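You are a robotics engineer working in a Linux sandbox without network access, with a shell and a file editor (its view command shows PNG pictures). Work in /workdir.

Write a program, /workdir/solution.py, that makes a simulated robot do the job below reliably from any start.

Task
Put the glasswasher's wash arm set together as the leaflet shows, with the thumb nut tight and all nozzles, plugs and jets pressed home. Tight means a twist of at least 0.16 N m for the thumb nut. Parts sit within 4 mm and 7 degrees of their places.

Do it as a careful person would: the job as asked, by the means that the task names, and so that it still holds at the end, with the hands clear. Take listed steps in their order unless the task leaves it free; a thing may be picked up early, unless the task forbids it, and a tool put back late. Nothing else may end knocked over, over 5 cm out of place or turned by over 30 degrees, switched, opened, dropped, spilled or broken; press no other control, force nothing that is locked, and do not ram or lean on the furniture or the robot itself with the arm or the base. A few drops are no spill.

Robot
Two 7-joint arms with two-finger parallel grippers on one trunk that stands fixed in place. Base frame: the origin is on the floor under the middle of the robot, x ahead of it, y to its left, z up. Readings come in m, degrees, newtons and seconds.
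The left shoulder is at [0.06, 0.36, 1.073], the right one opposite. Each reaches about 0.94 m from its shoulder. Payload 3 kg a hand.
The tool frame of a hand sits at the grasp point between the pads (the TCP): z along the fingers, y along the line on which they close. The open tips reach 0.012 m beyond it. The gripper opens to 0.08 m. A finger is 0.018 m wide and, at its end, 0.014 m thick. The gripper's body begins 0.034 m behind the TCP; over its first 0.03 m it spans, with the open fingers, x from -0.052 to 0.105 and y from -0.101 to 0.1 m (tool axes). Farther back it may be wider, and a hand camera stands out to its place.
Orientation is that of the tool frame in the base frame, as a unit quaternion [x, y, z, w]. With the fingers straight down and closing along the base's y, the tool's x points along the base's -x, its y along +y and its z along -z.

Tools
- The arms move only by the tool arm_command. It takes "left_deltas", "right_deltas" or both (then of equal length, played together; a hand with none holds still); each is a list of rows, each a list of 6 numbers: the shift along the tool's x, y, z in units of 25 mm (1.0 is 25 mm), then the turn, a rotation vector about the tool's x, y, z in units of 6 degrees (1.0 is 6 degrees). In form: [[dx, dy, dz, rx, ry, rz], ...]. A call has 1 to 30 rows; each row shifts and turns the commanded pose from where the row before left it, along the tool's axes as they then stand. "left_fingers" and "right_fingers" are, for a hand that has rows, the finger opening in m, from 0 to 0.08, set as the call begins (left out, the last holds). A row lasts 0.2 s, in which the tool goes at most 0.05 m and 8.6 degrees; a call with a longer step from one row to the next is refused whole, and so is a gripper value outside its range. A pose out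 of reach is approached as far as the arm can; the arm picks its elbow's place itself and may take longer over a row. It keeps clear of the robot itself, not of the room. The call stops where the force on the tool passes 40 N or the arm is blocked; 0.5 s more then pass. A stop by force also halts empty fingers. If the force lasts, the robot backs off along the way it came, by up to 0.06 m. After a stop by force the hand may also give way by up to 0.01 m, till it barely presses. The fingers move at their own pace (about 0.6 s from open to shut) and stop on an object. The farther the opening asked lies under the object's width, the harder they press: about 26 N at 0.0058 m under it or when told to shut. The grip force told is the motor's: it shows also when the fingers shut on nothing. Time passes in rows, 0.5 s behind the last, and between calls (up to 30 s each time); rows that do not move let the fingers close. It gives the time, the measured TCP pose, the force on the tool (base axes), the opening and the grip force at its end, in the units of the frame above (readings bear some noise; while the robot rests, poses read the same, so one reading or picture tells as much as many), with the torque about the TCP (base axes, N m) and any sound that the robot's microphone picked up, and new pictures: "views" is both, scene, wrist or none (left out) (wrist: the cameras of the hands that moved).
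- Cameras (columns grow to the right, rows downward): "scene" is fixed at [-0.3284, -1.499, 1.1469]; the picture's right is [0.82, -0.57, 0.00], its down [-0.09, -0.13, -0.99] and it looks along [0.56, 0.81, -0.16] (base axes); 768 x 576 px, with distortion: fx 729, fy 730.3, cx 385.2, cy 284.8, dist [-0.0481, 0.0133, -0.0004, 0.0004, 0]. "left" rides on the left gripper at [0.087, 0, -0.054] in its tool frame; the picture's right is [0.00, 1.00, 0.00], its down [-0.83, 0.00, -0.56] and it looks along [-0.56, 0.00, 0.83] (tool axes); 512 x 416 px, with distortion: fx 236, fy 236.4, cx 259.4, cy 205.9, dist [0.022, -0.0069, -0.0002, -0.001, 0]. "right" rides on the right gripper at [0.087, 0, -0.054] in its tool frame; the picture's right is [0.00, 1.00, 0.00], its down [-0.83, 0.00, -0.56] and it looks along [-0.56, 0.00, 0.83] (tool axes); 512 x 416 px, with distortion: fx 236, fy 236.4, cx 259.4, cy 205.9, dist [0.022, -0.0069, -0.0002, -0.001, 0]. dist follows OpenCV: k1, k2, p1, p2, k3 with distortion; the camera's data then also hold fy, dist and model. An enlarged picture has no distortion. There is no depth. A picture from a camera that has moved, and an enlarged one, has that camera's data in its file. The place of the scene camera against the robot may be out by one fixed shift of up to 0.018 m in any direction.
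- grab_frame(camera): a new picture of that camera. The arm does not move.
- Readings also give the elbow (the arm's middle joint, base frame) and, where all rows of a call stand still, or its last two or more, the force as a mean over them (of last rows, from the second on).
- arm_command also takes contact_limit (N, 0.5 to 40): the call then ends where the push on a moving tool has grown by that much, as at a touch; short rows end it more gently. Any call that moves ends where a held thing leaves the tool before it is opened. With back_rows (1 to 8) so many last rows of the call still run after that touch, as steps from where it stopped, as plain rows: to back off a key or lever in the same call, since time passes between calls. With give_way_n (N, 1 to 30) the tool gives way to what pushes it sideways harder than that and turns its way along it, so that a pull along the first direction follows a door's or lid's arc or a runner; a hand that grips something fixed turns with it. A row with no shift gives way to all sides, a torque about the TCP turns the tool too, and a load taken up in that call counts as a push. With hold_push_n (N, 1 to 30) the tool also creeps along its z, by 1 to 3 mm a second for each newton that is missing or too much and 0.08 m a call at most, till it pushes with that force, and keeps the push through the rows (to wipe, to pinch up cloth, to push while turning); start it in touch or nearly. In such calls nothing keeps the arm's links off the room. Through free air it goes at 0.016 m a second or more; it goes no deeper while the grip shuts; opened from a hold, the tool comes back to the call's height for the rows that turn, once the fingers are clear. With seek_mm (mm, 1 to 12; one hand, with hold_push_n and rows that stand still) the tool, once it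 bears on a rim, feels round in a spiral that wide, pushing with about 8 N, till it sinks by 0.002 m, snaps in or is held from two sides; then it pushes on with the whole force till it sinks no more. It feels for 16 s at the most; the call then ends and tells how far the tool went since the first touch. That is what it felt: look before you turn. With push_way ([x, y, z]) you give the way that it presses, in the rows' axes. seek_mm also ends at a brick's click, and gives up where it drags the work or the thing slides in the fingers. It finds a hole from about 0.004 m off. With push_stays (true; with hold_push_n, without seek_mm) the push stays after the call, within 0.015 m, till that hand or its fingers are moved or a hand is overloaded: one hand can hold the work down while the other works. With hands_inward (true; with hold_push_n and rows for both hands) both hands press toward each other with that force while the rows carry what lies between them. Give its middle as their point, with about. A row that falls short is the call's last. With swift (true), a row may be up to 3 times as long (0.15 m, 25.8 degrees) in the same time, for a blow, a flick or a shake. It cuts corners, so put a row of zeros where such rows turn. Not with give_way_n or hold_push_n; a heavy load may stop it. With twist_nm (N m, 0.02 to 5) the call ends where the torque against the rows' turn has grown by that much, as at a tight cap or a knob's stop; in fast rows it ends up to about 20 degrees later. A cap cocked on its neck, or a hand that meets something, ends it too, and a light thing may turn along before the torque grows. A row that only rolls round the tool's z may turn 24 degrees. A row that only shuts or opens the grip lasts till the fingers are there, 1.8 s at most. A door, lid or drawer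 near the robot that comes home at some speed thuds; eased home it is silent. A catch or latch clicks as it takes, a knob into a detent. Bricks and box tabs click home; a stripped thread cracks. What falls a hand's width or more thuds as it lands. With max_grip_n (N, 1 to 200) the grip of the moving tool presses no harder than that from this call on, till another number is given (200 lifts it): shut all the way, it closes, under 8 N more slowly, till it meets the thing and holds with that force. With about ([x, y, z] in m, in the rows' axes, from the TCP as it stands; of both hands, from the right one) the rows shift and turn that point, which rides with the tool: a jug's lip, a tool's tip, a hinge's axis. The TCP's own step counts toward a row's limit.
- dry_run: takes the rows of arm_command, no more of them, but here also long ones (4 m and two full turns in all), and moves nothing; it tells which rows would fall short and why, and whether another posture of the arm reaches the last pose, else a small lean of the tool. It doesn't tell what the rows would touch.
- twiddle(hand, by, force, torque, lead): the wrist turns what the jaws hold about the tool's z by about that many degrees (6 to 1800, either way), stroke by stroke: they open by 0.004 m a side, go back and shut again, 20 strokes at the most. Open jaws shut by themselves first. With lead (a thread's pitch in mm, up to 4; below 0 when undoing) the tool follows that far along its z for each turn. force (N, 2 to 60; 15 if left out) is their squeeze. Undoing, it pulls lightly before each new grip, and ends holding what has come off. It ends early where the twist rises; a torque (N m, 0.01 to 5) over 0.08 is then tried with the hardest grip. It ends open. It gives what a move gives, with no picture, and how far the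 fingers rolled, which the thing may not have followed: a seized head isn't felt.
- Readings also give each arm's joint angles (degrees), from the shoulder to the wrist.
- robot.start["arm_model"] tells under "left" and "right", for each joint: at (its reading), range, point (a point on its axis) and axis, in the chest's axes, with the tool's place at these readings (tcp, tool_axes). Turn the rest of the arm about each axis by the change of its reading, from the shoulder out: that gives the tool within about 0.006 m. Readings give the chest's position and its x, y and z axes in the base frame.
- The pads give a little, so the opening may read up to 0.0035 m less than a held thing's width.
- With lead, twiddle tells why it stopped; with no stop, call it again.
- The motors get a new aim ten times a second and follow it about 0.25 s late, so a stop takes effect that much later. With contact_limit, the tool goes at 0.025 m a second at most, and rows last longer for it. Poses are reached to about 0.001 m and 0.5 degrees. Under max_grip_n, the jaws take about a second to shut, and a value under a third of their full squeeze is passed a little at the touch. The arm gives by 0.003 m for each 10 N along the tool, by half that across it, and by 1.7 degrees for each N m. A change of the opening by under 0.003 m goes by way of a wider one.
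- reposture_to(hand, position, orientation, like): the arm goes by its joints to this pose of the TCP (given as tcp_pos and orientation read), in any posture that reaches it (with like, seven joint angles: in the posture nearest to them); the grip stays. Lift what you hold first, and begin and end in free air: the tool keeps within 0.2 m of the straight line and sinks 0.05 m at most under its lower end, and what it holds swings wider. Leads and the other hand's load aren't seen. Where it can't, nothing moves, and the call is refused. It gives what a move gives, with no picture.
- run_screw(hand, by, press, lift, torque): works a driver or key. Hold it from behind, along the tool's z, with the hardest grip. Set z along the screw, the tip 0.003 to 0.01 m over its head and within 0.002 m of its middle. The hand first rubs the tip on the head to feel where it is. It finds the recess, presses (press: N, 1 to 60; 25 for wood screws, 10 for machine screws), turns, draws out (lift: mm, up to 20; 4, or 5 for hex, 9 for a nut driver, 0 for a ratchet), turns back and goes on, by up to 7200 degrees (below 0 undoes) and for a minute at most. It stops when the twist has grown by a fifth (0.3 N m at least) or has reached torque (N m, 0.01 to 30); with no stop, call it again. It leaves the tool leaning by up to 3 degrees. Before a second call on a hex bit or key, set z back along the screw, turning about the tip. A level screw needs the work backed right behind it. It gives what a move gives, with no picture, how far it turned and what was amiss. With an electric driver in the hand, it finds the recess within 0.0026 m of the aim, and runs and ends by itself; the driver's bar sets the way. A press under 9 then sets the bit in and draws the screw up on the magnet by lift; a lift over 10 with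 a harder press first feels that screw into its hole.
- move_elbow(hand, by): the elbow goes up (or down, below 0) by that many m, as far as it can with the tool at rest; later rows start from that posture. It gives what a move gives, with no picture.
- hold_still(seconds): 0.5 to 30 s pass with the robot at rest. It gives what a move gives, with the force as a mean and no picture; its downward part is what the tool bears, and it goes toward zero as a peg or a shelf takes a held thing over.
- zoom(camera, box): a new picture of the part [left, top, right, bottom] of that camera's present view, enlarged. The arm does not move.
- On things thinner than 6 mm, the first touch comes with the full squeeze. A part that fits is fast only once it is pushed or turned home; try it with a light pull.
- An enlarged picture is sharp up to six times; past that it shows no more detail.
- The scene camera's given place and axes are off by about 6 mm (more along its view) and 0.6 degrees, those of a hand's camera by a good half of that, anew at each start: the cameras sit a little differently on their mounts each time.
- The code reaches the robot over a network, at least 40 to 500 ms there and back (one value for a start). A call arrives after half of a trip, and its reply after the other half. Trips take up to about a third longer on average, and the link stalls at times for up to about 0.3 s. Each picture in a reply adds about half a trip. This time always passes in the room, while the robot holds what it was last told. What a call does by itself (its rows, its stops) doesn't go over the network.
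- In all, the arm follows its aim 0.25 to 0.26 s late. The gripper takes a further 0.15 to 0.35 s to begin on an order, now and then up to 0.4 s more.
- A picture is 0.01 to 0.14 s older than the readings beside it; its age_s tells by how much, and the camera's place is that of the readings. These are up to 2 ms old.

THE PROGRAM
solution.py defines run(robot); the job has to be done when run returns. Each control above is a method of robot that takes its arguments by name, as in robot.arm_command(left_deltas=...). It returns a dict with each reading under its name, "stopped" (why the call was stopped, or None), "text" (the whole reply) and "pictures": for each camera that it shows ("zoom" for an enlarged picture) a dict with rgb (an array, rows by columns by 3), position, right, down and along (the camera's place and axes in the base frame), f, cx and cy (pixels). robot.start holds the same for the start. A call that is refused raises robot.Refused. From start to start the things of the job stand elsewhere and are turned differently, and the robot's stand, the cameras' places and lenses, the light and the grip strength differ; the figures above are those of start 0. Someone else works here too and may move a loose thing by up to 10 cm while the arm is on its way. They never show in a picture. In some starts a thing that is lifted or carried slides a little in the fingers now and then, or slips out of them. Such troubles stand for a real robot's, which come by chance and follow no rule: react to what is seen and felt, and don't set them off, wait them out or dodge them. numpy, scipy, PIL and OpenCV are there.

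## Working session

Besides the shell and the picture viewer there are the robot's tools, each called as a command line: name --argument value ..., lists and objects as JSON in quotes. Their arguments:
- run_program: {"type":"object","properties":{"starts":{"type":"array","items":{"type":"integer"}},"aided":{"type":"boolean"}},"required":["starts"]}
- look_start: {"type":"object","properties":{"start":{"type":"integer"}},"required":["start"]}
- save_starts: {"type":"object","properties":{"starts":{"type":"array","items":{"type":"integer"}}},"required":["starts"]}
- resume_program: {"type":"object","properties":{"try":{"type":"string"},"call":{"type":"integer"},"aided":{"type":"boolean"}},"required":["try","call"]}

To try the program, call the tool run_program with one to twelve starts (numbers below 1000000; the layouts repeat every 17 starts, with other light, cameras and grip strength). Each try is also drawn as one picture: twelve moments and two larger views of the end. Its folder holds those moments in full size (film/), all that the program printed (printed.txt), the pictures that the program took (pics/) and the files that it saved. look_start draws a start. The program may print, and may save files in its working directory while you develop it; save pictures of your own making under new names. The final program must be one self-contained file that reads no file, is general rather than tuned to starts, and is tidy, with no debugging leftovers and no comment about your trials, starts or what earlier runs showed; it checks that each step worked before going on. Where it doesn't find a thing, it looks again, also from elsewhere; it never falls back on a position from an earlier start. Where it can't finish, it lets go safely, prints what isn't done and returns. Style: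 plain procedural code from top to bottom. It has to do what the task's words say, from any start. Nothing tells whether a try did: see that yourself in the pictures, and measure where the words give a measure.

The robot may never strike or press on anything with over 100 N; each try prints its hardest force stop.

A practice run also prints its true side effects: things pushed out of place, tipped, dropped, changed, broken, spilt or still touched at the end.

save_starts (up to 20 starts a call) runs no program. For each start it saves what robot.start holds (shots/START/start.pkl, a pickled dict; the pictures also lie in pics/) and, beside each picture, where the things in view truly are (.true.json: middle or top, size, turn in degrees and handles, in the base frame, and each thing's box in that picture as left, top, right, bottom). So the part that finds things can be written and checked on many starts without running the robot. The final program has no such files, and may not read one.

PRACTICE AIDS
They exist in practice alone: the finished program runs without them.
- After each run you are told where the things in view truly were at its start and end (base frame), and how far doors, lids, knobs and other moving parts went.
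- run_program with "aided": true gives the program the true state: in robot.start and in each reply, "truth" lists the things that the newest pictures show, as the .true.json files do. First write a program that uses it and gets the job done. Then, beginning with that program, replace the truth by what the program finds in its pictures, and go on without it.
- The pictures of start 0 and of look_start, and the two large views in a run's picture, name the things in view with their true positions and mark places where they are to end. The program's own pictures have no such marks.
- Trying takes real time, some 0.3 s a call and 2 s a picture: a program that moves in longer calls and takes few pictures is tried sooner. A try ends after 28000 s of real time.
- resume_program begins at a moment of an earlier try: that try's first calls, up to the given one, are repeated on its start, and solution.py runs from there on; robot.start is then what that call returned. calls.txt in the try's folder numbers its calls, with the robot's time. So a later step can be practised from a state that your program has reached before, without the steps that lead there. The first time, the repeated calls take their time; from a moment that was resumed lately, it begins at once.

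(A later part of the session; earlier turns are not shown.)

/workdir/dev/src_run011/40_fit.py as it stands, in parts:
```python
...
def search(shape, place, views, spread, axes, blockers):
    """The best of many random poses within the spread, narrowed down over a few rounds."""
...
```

run_program --starts '[18,20,21,22,25,28,30,31,33]' --aided true

```text
start 18: the program ran to its end; ended at 1775 s after 821 calls; force stops 0; side effects: arms plug0 is still touched; picture: runs/016_start18/film.png
truly, at the start (base frame, m): spindle hub middle [0.571, 0.126, 0.787], turned -45.0 degrees; intake strainer middle [0.422, 0.349, 0.754], turned 0.0 degrees; bearing ring middle [0.426, 0.206, 0.744], turned 8.0 degrees; bearing ring middle [0.364, 0.24, 0.744], turned 158.0 degrees; wash arm middle [0.555, 0.49, 0.765], turned 0.0 degrees; rinse arm middle [0.555, 0.417, 0.759], turned 0.0 degrees; thumb nut middle [0.575, 0.284, 0.758], turned 28.0 degrees; wash nozzle middle [0.564, -0.301, 0.756], turned -144.0 degrees; wash nozzle middle [0.582, -0.226, 0.756], turned 17.0 degrees; wash nozzle middle [0.504, -0.234, 0.756], turned 38.0 degrees; wash nozzle middle [0.589, -0.017, 0.752], turned 22.0 degrees; wash nozzle middle [0.513, -0.169, 0.756], turned 83.0 degrees; wash nozzle middle [0.664, -0.312, 0.756], turned 61.0 degrees; flushing plug middle [0.774, -0.165, 0.751], turned -158.0 degrees; flushing plug middle [0.615, -0.318, 0.755], turned 56.0 degrees; rinse jet middle [0.423, 0.133, 0.751], turned 24.0 degrees
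truly, at the end (base frame, m): spindle hub middle [0.571, 0.126, 0.787], turned -44.0 degrees; intake strainer middle [0.571, 0.126, 0.762], turned -45.0 degrees; bearing ring middle [0.571, 0.126, 0.778], turned 7.0 degrees; bearing ring middle [0.571, 0.126, 0.816], turned 80.0 degrees; wash arm middle [0.571, 0.127, 0.795], turned -59.0 degrees; rinse arm middle [0.571, 0.126, 0.805], turned -149.0 degrees; thumb nut middle [0.571, 0.126, 0.835], turned 139.0 degrees; wash nozzle middle [0.564, -0.301, 0.756], turned -144.0 degrees; wash nozzle middle [0.582, -0.226, 0.756], turned 17.0 degrees; wash nozzle middle [0.504, -0.234, 0.756], turned 38.0 degrees; wash nozzle middle [0.589, -0.017, 0.752], turned 22.0 degrees; wash nozzle middle [0.513, -0.169, 0.756], turned 83.0 degrees; wash nozzle middle [0.664, -0.312, 0.756], turned 61.0 degrees; flushing plug middle [0.636, 0.011, 0.821], turned -34.0 degrees; flushing plug middle [0.615, -0.318, 0.755], turned 56.0 degrees; rinse jet middle [0.366, 0.187, 0.751], turned -138.0 degrees
Trouble: the plug did not go into its hole.
Trouble: the plug did not go into its hole.
dev cap reached

start 20: the program ran to its end; ended at 1422 s after 821 calls; force stops 0; side effects: arms jet0 on the floor; picture: runs/016_start20/film.png
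truly, at the start (base frame, m): spindle hub middle [0.593, 0.063, 0.787], turned 15.0 degrees; intake strainer middle [0.705, 0.285, 0.754], turned -90.0 degrees; bearing ring middle [0.582, 0.322, 0.748], turned 147.0 degrees; bearing ring middle [0.457, 0.098, 0.744], turned 93.0 degrees; wash arm middle [0.517, 0.376, 0.767], turned -123.0 degrees; rinse arm middle [0.536, 0.2, 0.752], turned -4.0 degrees; thumb nut middle [0.444, -0.077, 0.754], turned -117.0 degrees; wash nozzle middle [0.75, -0.431, 0.752], turned -122.0 degrees; wash nozzle middle [0.678, -0.296, 0.756], turned -138.0 degrees; wash nozzle middle [0.459, -0.362, 0.756], turned -66.0 degrees; wash nozzle middle [0.539, -0.229, 0.756], turned 145.0 degrees; wash nozzle middle [0.616, -0.143, 0.756], turned 50.0 degrees; wash nozzle middle [0.512, -0.142, 0.756], turned 42.0 degrees; flushing plug middle [0.471, -0.235, 0.755], turned 135.0 degrees; flushing plug middle [0.466, -0.173, 0.755], turned 73.0 degrees; rinse jet middle [0.418, -0.411, 0.751], turned -2.0 degrees
truly, at the end (base frame, m): spindle hub middle [0.59, -0.005, 0.787], turned 17.0 degrees; intake strainer middle [0.589, -0.005, 0.762], turned -73.0 degrees; bearing ring middle [0.59, -0.005, 0.816], turned 21.0 degrees; bearing ring middle [0.59, -0.005, 0.778], turned 77.0 degrees; wash arm middle [0.59, -0.005, 0.795], turned -83.0 degrees; rinse arm middle [0.59, -0.005, 0.805], turned -171.0 degrees; thumb nut middle [0.59, -0.005, 0.835], turned 161.0 degrees; wash nozzle middle [0.768, -0.442, 0.747], turned -124.0 degrees; wash nozzle middle [0.808, -0.465, 0.769], turned -20.0 degrees; wash nozzle middle [0.956, -0.64, 0.752], turned 137.0 degrees; wash nozzle middle [0.859, -0.688, 0.752], turned -16.0 degrees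; wash nozzle middle [0.741, -0.616, 0.759], turned -168.0 degrees; wash nozzle middle [0.782, -0.717, 0.753], turned -165.0 degrees; flushing plug middle [0.874, -0.676, 0.756], turned -130.0 degrees; flushing plug middle [0.799, -0.712, 0.757], turned -173.0 degrees; rinse jet middle [0.829, -0.361, 0.767], turned 135.0 degrees
Trouble: the hub is not where it was.
Trouble: the fingers did not get hold of the jet.
Trouble: the jet is not where it was.
Trouble: the jet is not where it was.
Trouble: the jet is not where it was.
Trouble: the jet is not where it was.
Trouble: the jet is not where it was.
dev cap reached

start 21: the program ran to its end; ended at 1186 s after 679 calls; force stops 1, the hardest at 40 N; side effects: arms nozzle5 on the floor; picture: runs/016_start21/film.png
truly, at the start (base frame, m): spindle hub middle [0.608, -0.043, 0.787], turned -101.0 degrees; intake strainer middle [0.467, -0.003, 0.75], turned 88.0 degrees; bearing ring middle [0.671, -0.18, 0.744], turned -23.0 degrees; bearing ring middle [0.401, -0.019, 0.744], turned 68.0 degrees; wash arm middle [0.648, 0.328, 0.767], turned 174.0 degrees; rinse arm middle [0.519, 0.247, 0.756], turned -177.0 degrees; thumb nut middle [0.5, 0.111, 0.758], turned 78.0 degrees; wash nozzle middle [0.416, -0.192, 0.752], turned -124.0 degrees; wash nozzle middle [0.372, -0.53, 0.752], turned -69.0 degrees; wash nozzle middle [0.832, -0.336, 0.752], turned -4.0 degrees; wash nozzle middle [0.429, -0.152, 0.752], turned 49.0 degrees; wash nozzle middle [0.533, -0.431, 0.756], turned -43.0 degrees; wash nozzle middle [0.574, -0.584, 0.752], turned 92.0 degrees; flushing plug middle [0.612, -0.258, 0.751], turned 97.0 degrees; flushing plug middle [0.584, -0.51, 0.755], turned -115.0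 degrees; rinse jet middle [0.379, -0.067, 0.751], turned 32.0 degrees
truly, at the end (base frame, m): spindle hub middle [0.689, -0.546, 0.8], turned 30.0 degrees; intake strainer middle [0.69, -0.542, 0.776], turned -174.0 degrees; bearing ring middle [0.689, -0.545, 0.791], turned 107.0 degrees; bearing ring middle [0.689, -0.552, 0.829], turned 171.0 degrees; wash arm middle [0.689, -0.548, 0.809], turned -129.0 degrees; rinse arm middle [0.689, -0.55, 0.818], turned 142.0 degrees; thumb nut middle [0.689, -0.556, 0.847], turned -104.0 degrees; wash nozzle middle [0.416, -0.192, 0.753], turned -125.0 degrees; wash nozzle middle [0.372, -0.53, 0.752], turned -69.0 degrees; wash nozzle middle [0.832, -0.336, 0.752], turned -4.0 degrees; wash nozzle middle [0.445, -0.189, 0.748], turned -173.0 degrees; wash nozzle middle [0.534, -0.43, 0.756], turned -43.0 degrees; flushing plug middle [0.612, -0.258, 0.752], turned 97.0 degrees; flushing plug middle [0.585, -0.509, 0.755], turned -115.0 degrees; rinse jet middle [0.379, -0.067, 0.751], turned 32.0 degrees; rinse jet middle [0.355, -0.358, 0.751], turned -80.0 degrees
Trouble: the rinse arm is not where it was.
Trouble: the hub is not where it was.
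Trouble: the hub is not where it was.
Trouble: the hub is not where it was.
dev cap reached

start 22: the program ran to its end; ended at 1561 s after 821 calls; force stops 0; side effects: arms plug0 is still touched; picture: runs/016_start22/film.png
truly, at the start (base frame, m): spindle hub middle [0.555, -0.066, 0.787], turned -6.0 degrees; intake strainer middle [0.637, 0.089, 0.75], turned -69.0 degrees; bearing ring middle [0.431, 0.248, 0.748], turned 12.0 degrees; bearing ring middle [0.5, 0.242, 0.748], turned 159.0 degrees; wash arm middle [0.6, 0.427, 0.763], turned -159.0 degrees; rinse arm middle [0.685, 0.24, 0.76], turned -12.0 degrees; thumb nut middle [0.4, -0.013, 0.754], turned -41.0 degrees; wash nozzle middle [0.363, -0.529, 0.752], turned 32.0 degrees; wash nozzle middle [0.607, -0.2, 0.752], turned -99.0 degrees; wash nozzle middle [0.454, -0.311, 0.756], turned 60.0 degrees; wash nozzle middle [0.482, -0.514, 0.752], turned -2.0 degrees; wash nozzle middle [0.682, -0.012, 0.752], turned -146.0 degrees; wash nozzle middle [0.389, -0.19, 0.747], turned -174.0 degrees; flushing plug middle [0.492, -0.398, 0.755], turned -155.0 degrees; flushing plug middle [0.349, -0.215, 0.751], turned -155.0 degrees; rinse jet middle [0.7, -0.18, 0.751], turned 104.0 degrees
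truly, at the end (base frame, m): spindle hub middle [0.555, -0.066, 0.787], turned -6.0 degrees; intake strainer middle [0.556, -0.066, 0.762], turned -114.0 degrees; bearing ring middle [0.555, -0.066, 0.816], turned -108.0 degrees; bearing ring middle [0.555, -0.065, 0.778], turned 124.0 degrees; wash arm middle [0.556, -0.066, 0.795], turned 121.0 degrees; rinse arm middle [0.555, -0.066, 0.805], turned -150.0 degrees; thumb nut middle [0.555, -0.066, 0.835], turned 19.0 degrees; wash nozzle middle [0.363, -0.529, 0.752], turned 32.0 degrees; wash nozzle middle [0.607, -0.2, 0.752], turned -99.0 degrees; wash nozzle middle [0.454, -0.311, 0.756], turned 60.0 degrees; wash nozzle middle [0.482, -0.514, 0.752], turned -2.0 degrees; wash nozzle middle [0.682, -0.012, 0.752], turned -146.0 degrees; wash nozzle middle [0.506, 0.018, 0.801], turned -39.0 degrees; flushing plug middle [0.623, -0.179, 0.812], turned -110.0 degrees; flushing plug middle [0.49, 0.046, 0.8], turned -110.0 degrees; rinse jet middle [0.7, -0.18, 0.751], turned 104.0 degrees
Trouble: the wash arm is not where it was.
Trouble: the left hand was stopped on its way down (out of reach).
dev cap reached

start 25: the program ran to its end; ended at 118 s after 55 calls; force stops 0; side effects: arms strainer is still touched; picture: runs/016_start25/film.png
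truly, at the start (base frame, m): spindle hub middle [0.641, 0.053, 0.787], turned -89.0 degrees; intake strainer middle [0.716, 0.191, 0.75], turned 147.0 degrees; bearing ring middle [0.517, -0.025, 0.744], turned 40.0 degrees; bearing ring middle [0.692, 0.333, 0.748], turned 54.0 degrees; wash arm middle [0.629, 0.511, 0.763], turned -170.0 degrees; rinse arm middle [0.627, 0.279, 0.758], turned 90.0 degrees; thumb nut middle [0.489, 0.174, 0.754], turned 177.0 degrees; wash nozzle middle [0.51, -0.078, 0.752], turned 83.0 degrees; wash nozzle middle [0.503, -0.422, 0.747], turned -179.0 degrees; wash nozzle middle [0.744, -0.061, 0.752], turned 65.0 degrees; wash nozzle middle [0.456, -0.221, 0.752], turned -63.0 degrees; wash nozzle middle [0.689, -0.291, 0.756], turned 148.0 degrees; wash nozzle middle [0.516, -0.295, 0.756], turned -80.0 degrees; flushing plug middle [0.527, -0.133, 0.755], turned 33.0 degrees; flushing plug middle [0.784, -0.226, 0.755], turned -147.0 degrees; rinse jet middle [0.733, -0.094, 0.746], turned -178.0 degrees
truly, at the end (base frame, m): spindle hub middle [0.641, 0.053, 0.787], turned -89.0 degrees; intake strainer middle [0.666, 0.145, 0.874], turned 79.0 degrees; bearing ring middle [0.517, -0.025, 0.744], turned 40.0 degrees; bearing ring middle [0.692, 0.333, 0.748], turned 54.0 degrees; wash arm middle [0.629, 0.511, 0.763], turned -170.0 degrees; rinse arm middle [0.627, 0.279, 0.758], turned 90.0 degrees; thumb nut middle [0.489, 0.174, 0.754], turned 177.0 degrees; wash nozzle middle [0.51, -0.078, 0.752], turned 83.0 degrees; wash nozzle middle [0.503, -0.422, 0.747], turned -179.0 degrees; wash nozzle middle [0.744, -0.061, 0.752], turned 65.0 degrees; wash nozzle middle [0.456, -0.221, 0.752], turned -63.0 degrees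; wash nozzle middle [0.689, -0.291, 0.756], turned 148.0 degrees; wash nozzle middle [0.516, -0.295, 0.756], turned -80.0 degrees; flushing plug middle [0.527, -0.133, 0.755], turned 33.0 degrees; flushing plug middle [0.784, -0.226, 0.755], turned -147.0 degrees; rinse jet middle [0.733, -0.094, 0.746], turned -178.0 degrees
Trouble: the left hand was stopped on its way (out of reach).
Trouble: the left hand was stopped on its way (out of reach).
Trouble: the left hand was stopped on its way (out of reach).
dev cap reached

start 28: the program ran to its end; ended at 1212 s after 592 calls; force stops 0; side effects: none; picture: runs/016_start28/film.png
truly, at the start (base frame, m): spindle hub middle [0.459, 0.065, 0.787], turned 96.0 degrees; intake strainer middle [0.62, 0.258, 0.754], turned 94.0 degrees; bearing ring middle [0.328, 0.041, 0.744], turned -100.0 degrees; bearing ring middle [0.382, 0.444, 0.748], turned -78.0 degrees; wash arm middle [0.558, 0.495, 0.767], turned -164.0 degrees; rinse arm middle [0.55, 0.406, 0.757], turned 0.0 degrees; thumb nut middle [0.503, 0.249, 0.758], turned -13.0 degrees; wash nozzle middle [0.652, -0.217, 0.756], turned 95.0 degrees; wash nozzle middle [0.6, 0.07, 0.752], turned 140.0 degrees; wash nozzle middle [0.4, -0.061, 0.747], turned -5.0 degrees; wash nozzle middle [0.559, -0.228, 0.756], turned 118.0 degrees; flushing plug middle [0.417, -0.214, 0.755], turned -93.0 degrees; flushing plug middle [0.55, -0.371, 0.755], turned -165.0 degrees; rinse jet middle [0.601, -0.04, 0.751], turned 143.0 degrees; rinse jet middle [0.713, -0.237, 0.751], turned -60.0 degrees; rinse jet middle [0.521, -0.102, 0.751], turned -129.0 degrees
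truly, at the end (base frame, m): spindle hub middle [0.477, 0.13, 0.787], turned 96.0 degrees; intake strainer middle [0.477, 0.13, 0.762], turned 169.0 degrees; bearing ring middle [0.478, 0.13, 0.778], turned -89.0 degrees; bearing ring middle [0.478, 0.13, 0.816], turned -173.0 degrees; wash arm middle [0.478, 0.13, 0.795], turned 140.0 degrees; rinse arm middle [0.477, 0.13, 0.805], turned 50.0 degrees; thumb nut middle [0.477, 0.13, 0.835], turned 70.0 degrees; wash nozzle middle [0.652, -0.217, 0.756], turned 95.0 degrees; wash nozzle middle [0.355, -0.246, 0.756], turned -161.0 degrees; wash nozzle middle [0.399, -0.354, 0.756], turned -153.0 degrees; wash nozzle middle [0.6, 0.07, 0.752], turned 140.0 degrees; wash nozzle middle [0.398, 0.271, 0.752], turned 60.0 degrees; wash nozzle middle [0.559, -0.228, 0.756], turned 118.0 degrees; flushing plug middle [0.417, -0.214, 0.755], turned -93.0 degrees; flushing plug middle [0.55, -0.371, 0.755], turned -165.0 degrees; rinse jet middle [0.601, -0.04, 0.751], turned 143.0 degrees
Trouble: the hub is not where it was.
Trouble: the wash arm is not where it was.
Trouble: the wash arm is not where it was.
Trouble: the wash arm is not where it was.
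Trouble: it found no way there; nothing moved.
Trouble: it found no way there; nothing moved.
Trouble: it found no way there; nothing moved.
Trouble: it found no way there; nothing moved.
Stopped: too many attempts have failed. Not fitted: 6 x nozzle, 2 x plug, 4 x jet.

start 30: the program ran to its end; ended at 1485 s after 821 calls; force stops 0; side effects: arms plug1 is still touched; picture: runs/016_start30/film.png
truly, at the start (base frame, m): spindle hub middle [0.606, 0.101, 0.787], turned 173.0 degrees; intake strainer middle [0.453, 0.103, 0.75], turned 90.0 degrees; bearing ring middle [0.428, 0.029, 0.744], turned -52.0 degrees; bearing ring middle [0.554, 0.247, 0.748], turned 70.0 degrees; wash arm middle [0.602, 0.508, 0.764], turned 13.0 degrees; rinse arm middle [0.363, 0.284, 0.751], turned 90.0 degrees; thumb nut middle [0.575, 0.315, 0.758], turned -94.0 degrees; wash nozzle middle [0.616, -0.448, 0.752], turned -47.0 degrees; wash nozzle middle [0.534, -0.049, 0.752], turned 92.0 degrees; wash nozzle middle [0.519, -0.012, 0.752], turned -157.0 degrees; wash nozzle middle [0.412, -0.07, 0.752], turned 37.0 degrees; wash nozzle middle [0.555, -0.207, 0.756], turned -141.0 degrees; wash nozzle middle [0.78, -0.229, 0.747], turned 116.0 degrees; flushing plug middle [0.402, -0.313, 0.755], turned -145.0 degrees; flushing plug middle [0.677, -0.457, 0.751], turned -115.0 degrees; rinse jet middle [0.566, -0.313, 0.755], turned 130.0 degrees
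truly, at the end (base frame, m): spindle hub middle [0.605, 0.101, 0.787], turned 173.0 degrees; intake strainer middle [0.605, 0.101, 0.762], turned 90.0 degrees; bearing ring middle [0.606, 0.101, 0.816], turned -90.0 degrees; bearing ring middle [0.606, 0.101, 0.778], turned 59.0 degrees; wash arm middle [0.606, 0.101, 0.795], turned -68.0 degrees; rinse arm middle [0.606, 0.101, 0.805], turned 22.0 degrees; thumb nut middle [0.605, 0.101, 0.835], turned -26.0 degrees; wash nozzle middle [0.616, -0.448, 0.752], turned -47.0 degrees; wash nozzle middle [0.534, -0.049, 0.752], turned 92.0 degrees; wash nozzle middle [0.519, -0.012, 0.752], turned -157.0 degrees; wash nozzle middle [0.412, -0.07, 0.752], turned 37.0 degrees; wash nozzle middle [0.555, -0.207, 0.756], turned -141.0 degrees; wash nozzle middle [0.569, 0.192, 0.801], turned -140.0 degrees; flushing plug middle [0.654, -0.02, 0.8], turned -125.0 degrees; flushing plug middle [0.557, 0.219, 0.824], turned -34.0 degrees; rinse jet middle [0.566, -0.313, 0.755], turned 130.0 degrees
Trouble: the rinse arm is not where it was.
Trouble: the rinse arm is not where it was.
Trouble: the fingers did not get hold of the rinse arm.
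Trouble: the rinse arm caught on the spindle.
Trouble: the plug is not where it was.
dev cap reached

start 31: the program ran to its end; ended at 1111 s after 549 calls; force stops 0; side effects: none; picture: runs/016_start31/film.png
truly, at the start (base frame, m): spindle hub middle [0.547, 0.024, 0.787], turned -175.0 degrees; intake strainer middle [0.576, 0.309, 0.754], turned 2.0 degrees; bearing ring middle [0.498, 0.154, 0.744], turned 65.0 degrees; bearing ring middle [0.511, 0.56, 0.744], turned 35.0 degrees; wash arm middle [0.526, 0.437, 0.766], turned 0.0 degrees; rinse arm middle [0.327, 0.186, 0.747], turned -82.0 degrees; thumb nut middle [0.399, 0.108, 0.754], turned -84.0 degrees; wash nozzle middle [0.414, 0.028, 0.752], turned -46.0 degrees; wash nozzle middle [0.514, -0.268, 0.756], turned 49.0 degrees; wash nozzle middle [0.638, -0.3, 0.756], turned 52.0 degrees; wash nozzle middle [0.699, -0.208, 0.752], turned 0.0 degrees; wash nozzle middle [0.437, -0.049, 0.752], turned -120.0 degrees; flushing plug middle [0.583, -0.378, 0.755], turned -105.0 degrees; flushing plug middle [0.455, -0.246, 0.756], turned -118.0 degrees; rinse jet middle [0.372, -0.323, 0.755], turned -74.0 degrees; rinse jet middle [0.57, -0.13, 0.755], turned -6.0 degrees
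truly, at the end (base frame, m): spindle hub middle [0.547, 0.024, 0.787], turned -175.0 degrees; intake strainer middle [0.547, 0.025, 0.762], turned 17.0 degrees; bearing ring middle [0.547, 0.024, 0.778], turned 65.0 degrees; bearing ring middle [0.547, 0.024, 0.816], turned -84.0 degrees; wash arm middle [0.547, 0.024, 0.795], turned -43.0 degrees; rinse arm middle [0.547, 0.024, 0.805], turned -132.0 degrees; thumb nut middle [0.547, 0.024, 0.835], turned 51.0 degrees; wash nozzle middle [0.414, 0.028, 0.752], turned -46.0 degrees; wash nozzle middle [0.514, -0.268, 0.756], turned 49.0 degrees; wash nozzle middle [0.638, -0.3, 0.756], turned 52.0 degrees; wash nozzle middle [0.699, -0.208, 0.752], turned 0.0 degrees; wash nozzle middle [0.437, -0.049, 0.752], turned -120.0 degrees; flushing plug middle [0.452, 0.112, 0.8], turned -118.0 degrees; rinse jet middle [0.619, 0.104, 0.815], turned -20.0 degrees; rinse jet middle [0.615, -0.141, 0.755], turned 113.0 degrees; wash arm set parts tray middle [0.505, -0.255, 0.748], turned -90.0 degrees
Trouble: the wash arm is not where it was.
Trouble: the nozzle is not where it was.
Trouble: the nozzle is not where it was.
Trouble: the nozzle is not where it was.
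dev cap reached

start 33: the program ran to its end; ended at 1418 s after 821 calls; force stops 1, the hardest at 130 N; side effects: arms jet2 is still touched; picture: runs/016_start33/film.png
truly, at the start (base frame, m): spindle hub middle [0.643, -0.001, 0.787], turned -95.0 degrees; intake strainer middle [0.767, 0.296, 0.754], turned -23.0 degrees; bearing ring middle [0.661, 0.127, 0.744], turned 110.0 degrees; bearing ring middle [0.49, 0.095, 0.744], turned 172.0 degrees; wash arm middle [0.675, 0.429, 0.767], turned -8.0 degrees; rinse arm middle [0.585, 0.238, 0.757], turned -11.0 degrees; thumb nut middle [0.507, 0.151, 0.754], turned -176.0 degrees; wash nozzle middle [0.504, -0.075, 0.752], turned -112.0 degrees; wash nozzle middle [0.773, -0.062, 0.752], turned 97.0 degrees; wash nozzle middle [0.736, -0.246, 0.756], turned -132.0 degrees; wash nozzle middle [0.617, -0.122, 0.752], turned -108.0 degrees; wash nozzle middle [0.748, -0.371, 0.756], turned -11.0 degrees; wash nozzle middle [0.476, -0.455, 0.752], turned 144.0 degrees; flushing plug middle [0.473, 0.05, 0.751], turned 180.0 degrees; flushing plug middle [0.524, -0.026, 0.751], turned 0.0 degrees; rinse jet middle [0.804, -0.383, 0.755], turned 47.0 degrees
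truly, at the end (base frame, m): spindle hub middle [0.723, 0.053, 0.787], turned -53.0 degrees; intake strainer middle [0.723, 0.053, 0.762], turned 44.0 degrees; bearing ring middle [0.723, 0.053, 0.778], turned 145.0 degrees; bearing ring middle [0.723, 0.053, 0.817], turned -153.0 degrees; wash arm middle [0.723, 0.053, 0.796], turned 6.0 degrees; rinse arm middle [0.723, 0.053, 0.806], turned -84.0 degrees; thumb nut middle [0.723, 0.053, 0.835], turned -41.0 degrees; wash nozzle middle [0.504, -0.075, 0.752], turned -112.0 degrees; wash nozzle middle [0.773, -0.062, 0.752], turned 97.0 degrees; wash nozzle middle [0.736, -0.246, 0.756], turned -132.0 degrees; wash nozzle middle [0.617, -0.122, 0.752], turned -108.0 degrees; wash nozzle middle [0.748, -0.371, 0.756], turned -11.0 degrees; wash nozzle middle [0.476, -0.455, 0.752], turned 144.0 degrees; flushing plug middle [0.473, 0.05, 0.751], turned 180.0 degrees; flushing plug middle [0.524, -0.026, 0.751], turned 0.0 degrees; rinse jet middle [0.804, -0.383, 0.755], turned 47.0 degrees
Trouble: the right hand was stopped on its way down (out of reach).
Trouble: the rinse arm is not where it was.
Trouble: the hub is not where it was.
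Trouble: the rinse arm is not where it was.
dev cap reached
```

```bash
cd /workdir; cat > dev/trials.py <<'EOF'
import re,sys,glob,collections
T=collections.defaultdict(list); P=collections.OrderedDict()
for f in sorted(glob.glob(f'/workdir/runs/{sys.argv[1]}_start*/log.txt')):
    n=0
    for l in open(f):
        if '> insert' in l: n+=1
        m=re.search(r'TRIAL (\w+) (\w+) (\d+) lean (\d+) view (\d+) ok (\d) snap (\d)',l)
        if m:
            T[m[1],int(m[4])>20].append(int(m[6])); P.setdefault((re.search(r'start(\d+)',f)[1],n,m[2],m[3],'lean'+m[4],'view'+m[5]),[]).append(m[1]+'-+*'[int(m[6])+int(m[7])])
for k in sorted(T): print(k,sum(T[k]),'/',len(T[k]))
for k,v in P.items(): print(*k,' '.join(v))
EOF
python3 dev/trials.py 016
```

```text
('K', False) 4 / 5
('K', True) 12 / 23
('O', False) 2 / 7
('O', True) 8 / 28
('P', False) 2 / 6
('P', True) 9 / 28
('S', False) 2 / 6
('S', True) 7 / 28
('T', False) 4 / 6
('T', True) 16 / 25
('V', False) 2 / 4
('V', True) 10 / 30
('W', False) 2 / 5
('W', True) 13 / 29
18 1 plug 130 lean67 view42 T-
18 1 plug 130 lean67 view9 S-
18 1 plug 130 lean67 view2 O-
18 1 plug 130 lean67 view15 W-
18 1 plug 130 lean67 view53 P-
18 1 plug 130 lean67 view7 V-
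18 1 plug 130 lean67 view45 P-
18 1 plug 130 lean67 view12 W+
18 1 plug 130 lean67 view13 V-
18 1 plug 130 lean67 view34 T+
18 1 plug 130 lean67 view49 O-
18 1 plug 130 lean67 view1 S-
18 1 plug 130 lean67 view24 K-
18 1 plug 130 lean67 view18 K+
18 1 plug 130 lean67 view0 K-
18 1 plug 130 lean67 view21 K+
18 1 plug 130 lean67 view28 K+
18 2 plug 130 lean45 view89 P- S- P- K+ K-
18 2 plug 130 lean45 view88 W- O- W- K-
18 2 plug 130 lean45 view90 O- T+ V- T+ K+
18 2 plug 130 lean45 view87 V-
18 2 plug 130 lean45 view86 S- K-
18 3 plug 130 lean45 view46 S+
18 3 plug 130 lean45 view41 P-
18 3 plug 130 lean45 view42 O-
18 3 plug 130 lean45 view45 T+ W- O- P- S-
18 3 plug 130 lean45 view49 V-
18 3 plug 130 lean45 view50 V-
20 1 jet 108 lean23 view1 T+ P+ K*
20 1 jet 108 lean23 view0 O- W+ P+ T+
20 1 jet 108 lean23 view5 S- W- K-
20 1 jet 108 lean23 view6 V-
20 1 jet 108 lean23 view3 V- O-
20 1 jet 108 lean23 view7 S-
21 1 jet 108 lean62 view24 S-
21 1 jet 108 lean62 view12 T+ V- O-
21 1 jet 108 lean62 view6 O- S-
21 1 jet 108 lean62 view2 W-
21 1 jet 108 lean62 view25 P-
21 1 jet 108 lean62 view18 W-
21 1 jet 108 lean62 view7 P-
21 1 jet 108 lean62 view11 T-
21 1 jet 108 lean62 view9 V-
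21 1 jet 108 lean62 view3 K-
21 1 jet 108 lean62 view1 K-
22 1 nozzle 69 lean45 view2 V- S- W-
22 1 nozzle 69 lean45 view4 O-
22 1 nozzle 69 lean45 view8 P-
22 3 nozzle 98 lean45 view15 P+ K*
22 3 nozzle 98 lean45 view17 T+
22 3 nozzle 98 lean45 view16 O- T+
22 3 nozzle 98 lean45 view10 S-
22 3 nozzle 98 lean45 view11 W-
22 3 nozzle 98 lean45 view19 S- O-
22 3 nozzle 98 lean45 view18 V-
22 3 nozzle 98 lean45 view20 P- W-
22 3 nozzle 98 lean45 view22 V-
22 4 plug 130 lean13 view1 T+ W+ S- K*
22 4 plug 130 lean13 view2 P-
22 4 plug 130 lean13 view0 O+ T-
22 4 plug 130 lean13 view3 P-
22 5 jet 108 lean37 view13 W-
22 5 jet 108 lean37 view3 O+ V+ T- O-
22 5 jet 108 lean37 view0 S-
22 5 jet 108 lean37 view7 S- P-
22 5 jet 108 lean37 view6 V+
22 5 jet 108 lean37 view4 W+ W+
22 5 jet 108 lean37 view2 V- K*
22 6 plug 130 lean0 view4 P- O+
22 6 plug 130 lean0 view6 S-
22 6 plug 130 lean0 view1 T+
22 6 plug 130 lean0 view2 V+
28 1 nozzle 69 lean44 view6 V+
28 1 nozzle 69 lean44 view4 O- P- V+
28 1 nozzle 69 lean44 view2 S+ T+
28 1 nozzle 69 lean44 view3 W+
28 2 nozzle 69 lean45 view3 W- T+ O+
28 2 nozzle 69 lean45 view1 S- T-
28 2 nozzle 69 lean45 view4 P+ W+ V+
28 2 nozzle 69 lean45 view2 S+ P+ T-
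28 2 nozzle 69 lean45 view0 O+
28 3 nozzle 98 lean43 view1 V+
30 1 nozzle 98 lean63 view59 T+ V-
30 1 nozzle 98 lean63 view49 O+
30 1 nozzle 98 lean63 view62 P-
30 1 nozzle 98 lean63 view44 S-
30 1 nozzle 98 lean63 view58 W+
30 1 nozzle 98 lean63 view60 O+
30 1 nozzle 98 lean63 view40 P-
30 1 nozzle 98 lean63 view50 V+
30 1 nozzle 98 lean63 view34 W-
30 1 nozzle 98 lean63 view53 T+
30 1 nozzle 98 lean63 view54 S+
30 1 nozzle 98 lean63 view43 K*
30 2 plug 130 lean42 view86 O- S-
30 2 plug 130 lean42 view87 P+ T-
30 2 plug 130 lean42 view85 V- O-
30 2 plug 130 lean42 view89 W- S-
30 2 plug 130 lean42 view84 V-
30 2 plug 130 lean42 view88 T- P- W-
30 2 plug 130 lean42 view90 K*
30 3 jet 108 lean13 view9 V+
30 3 jet 108 lean13 view0 T+
30 3 jet 108 lean13 view4 W-
30 3 jet 108 lean13 view8 S- O-
30 3 jet 108 lean13 view10 O-
30 3 jet 108 lean13 view1 P+
30 3 jet 108 lean13 view2 K*
30 4 plug 130 lean1 view2 S+
31 2 plug 130 lean1 view3 W+ O- T- K+
31 2 plug 130 lean1 view2 S- T+ P-
31 2 plug 130 lean1 view1 V- K-
31 3 jet 108 lean12 view11 W- O-
31 3 jet 108 lean12 view13 V-
31 3 jet 108 lean12 view9 O- S+ W- P+ K+
33 1 jet 108 lean45 view11 V-
33 1 jet 108 lean45 view22 P-
33 1 jet 108 lean45 view14 T+
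33 1 jet 108 lean45 view13 S+
33 1 jet 108 lean45 view7 O-
33 1 jet 108 lean45 view17 W-
33 1 jet 108 lean45 view19 P-
33 2 jet 58 lean45 view13 O+ W+ O+ T+
33 2 jet 58 lean45 view16 V+
33 2 jet 58 lean45 view14 T- W+ S+ P+
33 2 jet 58 lean45 view10 V+
33 2 jet 58 lean45 view11 V-
33 3 jet 108 lean45 view5 S-
33 3 jet 108 lean45 view10 O-
33 3 jet 108 lean45 view1 P+ W+
33 3 jet 108 lean45 view6 S- P-
33 3 jet 108 lean45 view0 T+
33 4 jet 58 lean41 view3 V- K+
33 4 jet 58 lean41 view0 W+ S- O+ P- K-
33 4 jet 58 lean41 view1 P+ T- W+ O- K- K+
33 4 jet 58 lean41 view5 V+
33 4 jet 58 lean41 view2 W+ S+ K-
```

```bash
cd /workdir; for s in 18 20 21 22 28 30 31 33; do grep -h "TRIAL [TK]" runs/016_start$s/log.txt | sed "s/^ *TRIAL/$s/; s/ snap / s/; s/ stop / st/; s/, /,/g"; done | sort -k2,2 -s | cut -c1-120
```

```text
18 K plug 130 lean 67 view 24 ok 0 s0 st0 foot [2.9,-8.5,-2.0] spun 6.9 low -9.5 tilt [-0.1,3.4]
18 K plug 130 lean 67 view 18 ok 1 s0 st0 foot [0.3,0.0,-9.4] spun 0.8 low -17.4 tilt [-0.0,3.8]
18 K plug 130 lean 67 view 0 ok 0 s0 st0 foot [0.7,-4.2,-2.6] spun 2.3 low -9.9 tilt [0.0,3.4]
18 K plug 130 lean 67 view 21 ok 1 s0 st0 foot [0.7,0.2,-10.2] spun -1.7 low -17.6 tilt [-0.0,3.3]
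18 K plug 130 lean 67 view 28 ok 1 s0 st0 foot [0.7,0.2,-9.9] spun -3.0 low -17.0 tilt [0.0,3.4]
18 K plug 130 lean 45 view 88 ok 0 s0 st0 foot [-3.3,5.2,0.4] spun -5.7 low -6.8 tilt [-0.1,3.0]
18 K plug 130 lean 45 view 89 ok 1 s0 st0 foot [-0.0,0.9,-8.3] spun 3.2 low -15.3 tilt [-0.2,3.0]
18 K plug 130 lean 45 view 86 ok 0 s0 st0 foot [-0.8,10.9,1.0] spun -7.3 low -6.4 tilt [-0.2,3.3]
18 K plug 130 lean 45 view 89 ok 0 s0 st0 foot [-1.0,1.0,0.8] spun -1.8 low -6.9 tilt [-0.2,3.3]
18 K plug 130 lean 45 view 90 ok 1 s0 st0 foot [0.1,0.6,-8.2] spun 1.9 low -16.2 tilt [-0.2,3.5]
20 K jet 108 lean 23 view 5 ok 0 s0 st0 foot [-0.6,5.0,0.2] spun -5.0 low -6.3 tilt [-0.4,3.5]
20 K jet 108 lean 23 view 1 ok 1 s1 st0 foot [0.4,0.3,-3.9] spun -0.9 low -8.6 tilt [0.1,2.7]
21 K jet 108 lean 62 view 3 ok 0 s0 st0 foot [1.8,0.2,-0.3] spun 1.3 low -6.7 tilt [-0.1,2.9]
21 K jet 108 lean 62 view 1 ok 0 s0 st0 foot [3.9,0.0,-2.1] spun 3.5 low -8.5 tilt [-0.2,2.8]
22 K nozzle 98 lean 45 view 15 ok 1 s1 st0 foot [-0.3,0.1,-9.1] spun -2.0 low -14.1 tilt [-0.0,3.0]
22 K plug 130 lean 13 view 1 ok 1 s1 st0 foot [0.6,-0.3,-10.4] spun -1.6 low -16.6 tilt [-0.0,2.9]
22 K jet 108 lean 37 view 2 ok 1 s1 st0 foot [-0.4,-0.1,-8.7] spun -0.5 low -12.0 tilt [-0.2,1.8]
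30 K nozzle 98 lean 63 view 43 ok 1 s1 st0 foot [-0.5,-0.9,-11.4] spun 2.5 low -15.5 tilt [-0.3,2.5]
30 K plug 130 lean 42 view 90 ok 1 s1 st0 foot [-0.2,0.7,-9.0] spun -0.3 low -16.3 tilt [-0.0,3.2]
30 K jet 108 lean 13 view 2 ok 1 s1 st0 foot [1.1,0.5,-9.0] spun -3.2 low -13.1 tilt [0.5,2.0]
31 K plug 130 lean 1 view 1 ok 0 s0 st0 foot [-4.4,2.5,-7.7] spun -1.7 low -8.3 tilt [0.1,0.3]
31 K plug 130 lean 1 view 3 ok 1 s0 st0 foot [2.0,0.2,-7.2] spun -2.4 low -14.8 tilt [-0.2,3.1]
31 K jet 108 lean 12 view 9 ok 1 s0 st0 foot [1.7,-0.5,-7.3] spun -1.4 low -13.3 tilt [-0.1,3.1]
33 K jet 58 lean 41 view 2 ok 0 s0 st0 foot [3.3,-0.3,-2.1] spun 2.0 low -5.4 tilt [0.2,3.2]
33 K jet 58 lean 41 view 1 ok 0 s0 st0 foot [-1.4,-0.1,0.3] spun -1.3 low -3.0 tilt [0.3,3.0]
33 K jet 58 lean 41 view 1 ok 1 s0 st0 foot [0.6,0.8,-4.3] spun 1.5 low -7.5 tilt [0.2,2.9]
33 K jet 58 lean 41 view 0 ok 0 s0 st0 foot [3.4,0.7,-8.5] spun -0.2 low -10.5 tilt [0.4,1.5]
33 K jet 58 lean 41 view 3 ok 1 s0 st0 foot [2.6,1.0,-7.8] spun 3.6 low -8.9 tilt [-0.3,0.9]
18 T plug 130 lean 67 view 42 ok 0 s0 st1 foot [0.8,4.3,-1.2] spun -3.3 low -6.8 tilt [0.1,2.7]
18 T plug 130 lean 67 view 34 ok 1 s0 st1 foot [0.9,0.1,-3.9] spun 0.3 low -9.0 tilt [0.0,2.5]
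18 T plug 130 lean 45 view 90 ok 1 s0 st1 foot [-0.3,0.3,-2.7] spun -0.3 low -9.3 tilt [0.0,3.0]
18 T plug 130 lean 45 view 90 ok 1 s0 st1 foot [-0.2,0.2,-2.8] spun -1.5 low -9.3 tilt [-0.1,3.0]
18 T plug 130 lean 45 view 45 ok 1 s0 st0 foot [-0.5,0.1,-3.8] spun -1.3 low -11.5 tilt [-0.2,3.4]
20 T jet 108 lean 23 view 1 ok 1 s0 st0 foot [0.1,0.0,-2.3] spun -0.5 low -8.4 tilt [-0.1,3.4]
20 T jet 108 lean 23 view 0 ok 1 s0 st1 foot [-0.6,-0.0,-2.2] spun 0.1 low -6.9 tilt [0.1,2.9]
21 T jet 108 lean 62 view 12 ok 1 s0 st1 foot [0.4,0.5,-3.1] spun 1.1 low -6.1 tilt [0.0,1.5]
21 T jet 108 lean 62 view 11 ok 0 s0 st1 foot [1.1,0.5,0.1] spun 0.6 low -5.5 tilt [0.0,2.7]
22 T nozzle 98 lean 45 view 17 ok 1 s0 st1 foot [-0.1,-0.1,-1.8] spun -0.3 low -6.3 tilt [-0.2,2.7]
22 T nozzle 98 lean 45 view 16 ok 1 s0 st1 foot [-0.7,-0.1,-7.3] spun -2.0 low -6.4 tilt [-0.1,-0.9]
22 T plug 130 lean 13 view 1 ok 1 s0 st0 foot [0.1,-0.1,-3.7] spun -0.5 low -9.3 tilt [-0.0,2.6]
22 T plug 130 lean 13 view 0 ok 0 s0 st0 foot [0.5,-4.4,-0.9] spun 4.5 low -7.1 tilt [-0.1,2.9]
22 T jet 108 lean 37 view 3 ok 0 s0 st1 foot [-0.2,-0.4,-0.8] spun 0.8 low -3.9 tilt [-0.2,1.8]
22 T plug 130 lean 0 view 1 ok 1 s0 st1 foot [-2.0,-0.0,-2.6] spun -0.2 low -8.3 tilt [-0.4,2.7]
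28 T nozzle 69 lean 44 view 2 ok 1 s0 st1 foot [-0.5,0.5,-1.8] spun 0.9 low -5.5 tilt [-0.2,2.4]
28 T nozzle 69 lean 45 view 3 ok 1 s0 st0 foot [-1.1,-0.9,-2.3] spun 1.0 low -6.8 tilt [-0.3,2.9]
28 T nozzle 69 lean 45 view 1 ok 0 s0 st1 foot [0.1,0.5,-1.4] spun -0.3 low -6.2 tilt [0.2,3.5]
28 T nozzle 69 lean 45 view 2 ok 0 s0 st1 foot [-5.0,0.4,-1.3] spun 0.9 low -5.8 tilt [0.1,3.2]
30 T nozzle 98 lean 63 view 59 ok 1 s0 st1 foot [0.4,0.0,-3.6] spun 1.2 low -7.2 tilt [-0.7,2.2]
30 T nozzle 98 lean 63 view 53 ok 1 s0 st1 foot [-0.7,-1.0,-5.2] spun 2.4 low -8.5 tilt [-0.3,2.2]
30 T plug 130 lean 42 view 87 ok 0 s0 st0 foot [-0.5,-2.5,0.1] spun 1.3 low -6.9 tilt [0.4,3.3]
30 T plug 130 lean 42 view 88 ok 0 s0 st1 foot [-0.4,-0.6,-1.4] spun -0.5 low -8.0 tilt [-1.7,3.0]
30 T jet 108 lean 13 view 0 ok 1 s0 st1 foot [-0.6,0.1,-3.2] spun -0.7 low -7.8 tilt [0.7,2.5]
31 T plug 130 lean 1 view 2 ok 1 s0 st0 foot [2.8,0.5,-3.9] spun -1.6 low -11.1 tilt [-0.0,3.0]
31 T plug 130 lean 1 view 3 ok 0 s0 st1 foot [6.0,0.8,-12.2] spun -1.8 low -12.1 tilt [-0.1,-0.1]
33 T jet 108 lean 45 view 14 ok 1 s0 st0 foot [0.9,-0.1,-1.8] spun -1.1 low -7.5 tilt [0.3,3.0]
33 T jet 58 lean 45 view 14 ok 0 s0 st1 foot [-0.1,-0.2,-1.5] spun -0.5 low -4.0 tilt [0.2,2.7]
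33 T jet 58 lean 45 view 13 ok 1 s0 st1 foot [0.9,-0.3,-1.8] spun -0.8 low -3.9 tilt [0.0,2.2]
33 T jet 108 lean 45 view 0 ok 1 s0 st0 foot [-0.7,-0.0,-3.3] spun 1.5 low -9.7 tilt [0.2,3.3]
33 T jet 58 lean 41 view 1 ok 0 s0 st1 foot [-1.0,0.5,-1.4] spun 0.1 low -4.2 tilt [-0.1,2.7]
```

```bash
cd /workdir; grep -n "force on the tool passed\|130 N\|passes\|N)" runs/016_start33/log.txt | cut -c1-260 | head; grep -n "TROUBLE" runs/016_start33/log.txt | cut -c1-120; grep -n "stopped" runs/016_start33/log.txt | grep -v "changed by as much" | sed 's/ T\[[^]]*\]//' | cut -c1-330 | head;  echo; grep -n "TROUBLE" runs/016_start21/log.txt | cut -c1-120; grep -n "stopped" runs/016_start21/log.txt | grep -v "changed by as much" | sed 's/ T\[[^]]*\]//' | cut -c1-330 | head
```

```text
708:  #432 t=797.3  n=15 contact_limit=3 | r p[596.1, -16.8, 866.3] F[0.3, 0.2, -0.6] T[0.02, -0.07, 0.02] w11.2 g36.8 q[-33, 58, 66, 125, -150, 49, 102] stopped in row 11 (right hand): the force on the tool passed its limit at 130 N (the readings are from aft
709:  #433 t=799.6  n=9 hold_push_n=3 push_way=(0.8372, 0.14, 0.5287) | r p[596.7, -16.2, 858.1] F[0.6, -0.1, -0.4] T[0.02, 0.01, -0.03] w11.2 g37.3 q[-32, 59, 65, 125, -152, 49, 103]  stops so far: 1, the hardest at 130 N
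716:  #435 t=801.8  n=5 contact_limit=8 | r p[596.0, -16.3, 869.9] F[0.3, -0.4, -0.2] T[0.02, 0.02, 0.0] w11.2 g36.7 q[-33, 58, 66, 125, -150, 48, 102]  stops so far: 1, the hardest at 130 N
717:  #436 t=804.2  n=9 | r p[584.2, -36.2, 842.1] F[0.3, 0.1, 0.1] T[-0.01, 0.0, 0.01] w11.2 g37.3 q[-35, 59, 66, 126, -138, 48, 102]  stops so far: 1, the hardest at 130 N
720:  #438 t=805.8  n=3 | r p[577.2, -23.9, 835.9] F[0.2, 0.0, -0.6] T[0.0, -0.03, -0.01] w11.2 g37.6 q[-30, 60, 66, 126, -132, 60, 110]  stops so far: 1, the hardest at 130 N
721:  #439 t=806.8  n=2 | r p[577.9, -22.7, 832.7] F[-0.6, -0.5, -0.4] T[-0.01, 0.03, -0.01] w11.2 g36.9 q[-29, 60, 66, 126, -133, 60, 110]  stops so far: 1, the hardest at 130 N
726:  #441 t=808.3  n=2 | r p[577.7, -20.8, 829.9] F[-0.3, 0.0, 0.5] T[0.0, 0.01, -0.02] w11.2 g37.1 q[-28, 60, 66, 125, -132, 62, 112]  stops so far: 1, the hardest at 130 N
727:  #442 t=809.9  n=5 | r p[577.5, -19.5, 832.7] F[-0.4, 0.0, -0.6] T[0.02, -0.01, -0.02] w11.2 g36.8 q[-28, 61, 67, 122, -120, 61, 102]  stops so far: 1, the hardest at 130 N
728:  #443 t=815.3  n=24 contact_limit=3 | r p[576.8, -20.2, 821.3] F[-0.4, -0.6, -0.6] T[-0.03, 0.0, -0.01] w11.2 g36.7 q[-27, 61, 65, 125, -132, 63, 112]  stops so far: 1, the hardest at 130 N
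729:  #444 t=817.5  n=8 contact_limit=3 | r p[576.5, -20.0, 810.4] F[-0.4, -0.3, -0.5] T[0.02, 0.0, 0.0] w11.2 g36.6 q[-26, 62, 64, 124, -133, 63, 113]  stops so far: 1, the hardest at 130 N
445:  !! TROUBLE insert the right hand was stopped on its way down (out of reach)
734:   !! TROUBLE peg_over_hole the rinse arm is not where it was
777:  !! TROUBLE measure_hub the hub is not where it was
981:   !! TROUBLE peg_over_hole the rinse arm is not where it was
276:  #184 t=437.4 twiddle hand=left by=1500 force=20 torque=0.25 lead=1.25 | l p[643.1, -0.6, 839.5] F[-1.3, -0.3, 0.5] w51.2 g0.1 q[7, 45, 29, 94, -26, 48, -105] the twist at the wrist rose to the torque asked for fingers rolled: 852.0 strokes: 7 stopped: the twist at the wrist rose to the torque asked for
445:  !! TROUBLE insert the right hand was stopped on its way down (out of reach)
708:  #432 t=797.3  n=15 contact_limit=3 | r p[596.1, -16.8, 866.3] F[0.3, 0.2, -0.6] w11.2 g36.8 q[-33, 58, 66, 125, -150, 49, 102] stopped in row 11 (right hand): the force on the tool passed its limit at 130 N (the readings are from after the stop); the commanded pose is now the measured one stops so far: 1, the hardest at 13
1293:  #771 t=1311.5  n=5 hold_push_n=12 seek_mm=3 push_way=(0.6327, 0.0103, 0.7743) | r p[724.6, -15.7, 828.2] F[0.2, 0.3, 1.5] w10.9 g37.5 q[-14, 62, 46, 89, -2, 30, -80] stopped in row 5 (right hand): it sank and bears again, or is held from two sides; the commanded pose is now the measured one the right tool went since the f
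1331:  #793 t=1364.9  n=5 hold_push_n=12 seek_mm=3 push_way=(0.6338, 0.0087, 0.7735) | r p[724.1, -13.5, 825.9] F[0.4, -0.5, 2.2] w11.0 g37.3 q[-15, 63, 47, 89, -2, 29, -80] stopped in row 5 (right hand): it sank and bears again, or is held from two sides; the commanded pose is now the measured one the right tool went since the 
1355:  #807 t=1393.5  n=5 hold_push_n=12 seek_mm=3 push_way=(0.6329, 0.0165, 0.774) | r p[723.5, -15.9, 823.3] F[-1.1, 1.7, 2.2] w11.0 g37.1 q[-15, 64, 47, 89, -2, 30, -82] stopped in row 5 (right hand): it sank and bears again, or is held from two sides; the commanded pose is now the measured one the right tool went since the f
1374:  #818 t=1412.4  n=5 hold_push_n=12 seek_mm=3 push_way=(0.6306, 0.0123, 0.776) | r p[727.4, -14.8, 824.7] F[-0.9, -0.5, 2.3] w11.0 g37.3 q[-15, 64, 47, 88, -2, 31, -81] stopped in row 5 (right hand): it sank and bears again, or is held from two sides; the commanded pose is now the measured one the right tool went since the 

648:   !! TROUBLE peg_over_hole the rinse arm is not where it was
737:  !! TROUBLE measure_hub the hub is not where it was
818:  !! TROUBLE measure_hub the hub is not where it was
899:  !! TROUBLE measure_hub the hub is not where it was
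980:  !! TROUBLE measure_hub the hub is not where it was
329:  #214 t=497.9 twiddle hand=right by=1500 force=20 torque=0.25 lead=1.25 | r p[607.7, -43.5, 842.9] F[0.6, 0.6, 0.1] w50.9 g0.0 q[44, 33, -15, 109, 14, 40, 63] the twist at the wrist rose to the torque asked for fingers rolled: 852.0 strokes: 7 stopped: the twist at the wrist rose to the torque asked for
621:  #376 t=753.8  n=5 hold_push_n=12 seek_mm=3 push_way=(-0.9665, 0.0071, 0.2565) | l p[496.9, -95.1, 816.0] F[-0.6, 0.6, 4.7] w11.2 g27.3 q[68, 47, -6, 104, -83, 74, -31] stopped in row 5 (left hand): it sank and bears again, or is held from two sides; the commanded pose is now the measured one the left tool went since the fi
641:  #386 t=765.5  n=5 contact_limit=3 | l p[502.0, -95.1, 821.8] F[0.2, 0.5, 0.2] w11.4 g26.9 q[65, 44, -4, 104, -79, 70, -35] stopped in row 5 (right hand): the force on the tool passed its limit at 40 N (the readings are from after the stop); the commanded pose is now the measured one the right wrist leant on something, up t
642:  #387 t=780.1  n=5 hold_push_n=12 seek_mm=3 push_way=(-0.9417, 0.0046, 0.3364) | l p[506.1, -92.5, 764.3] F[-0.3, -0.4, -0.6] w11.4 g27.2 q[60, 48, -3, 103, -82, 59, -33] stopped in row 5 (left hand): it sank and bears again, or is held from two sides; the commanded pose is now the measured one the left tool went since the 
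```

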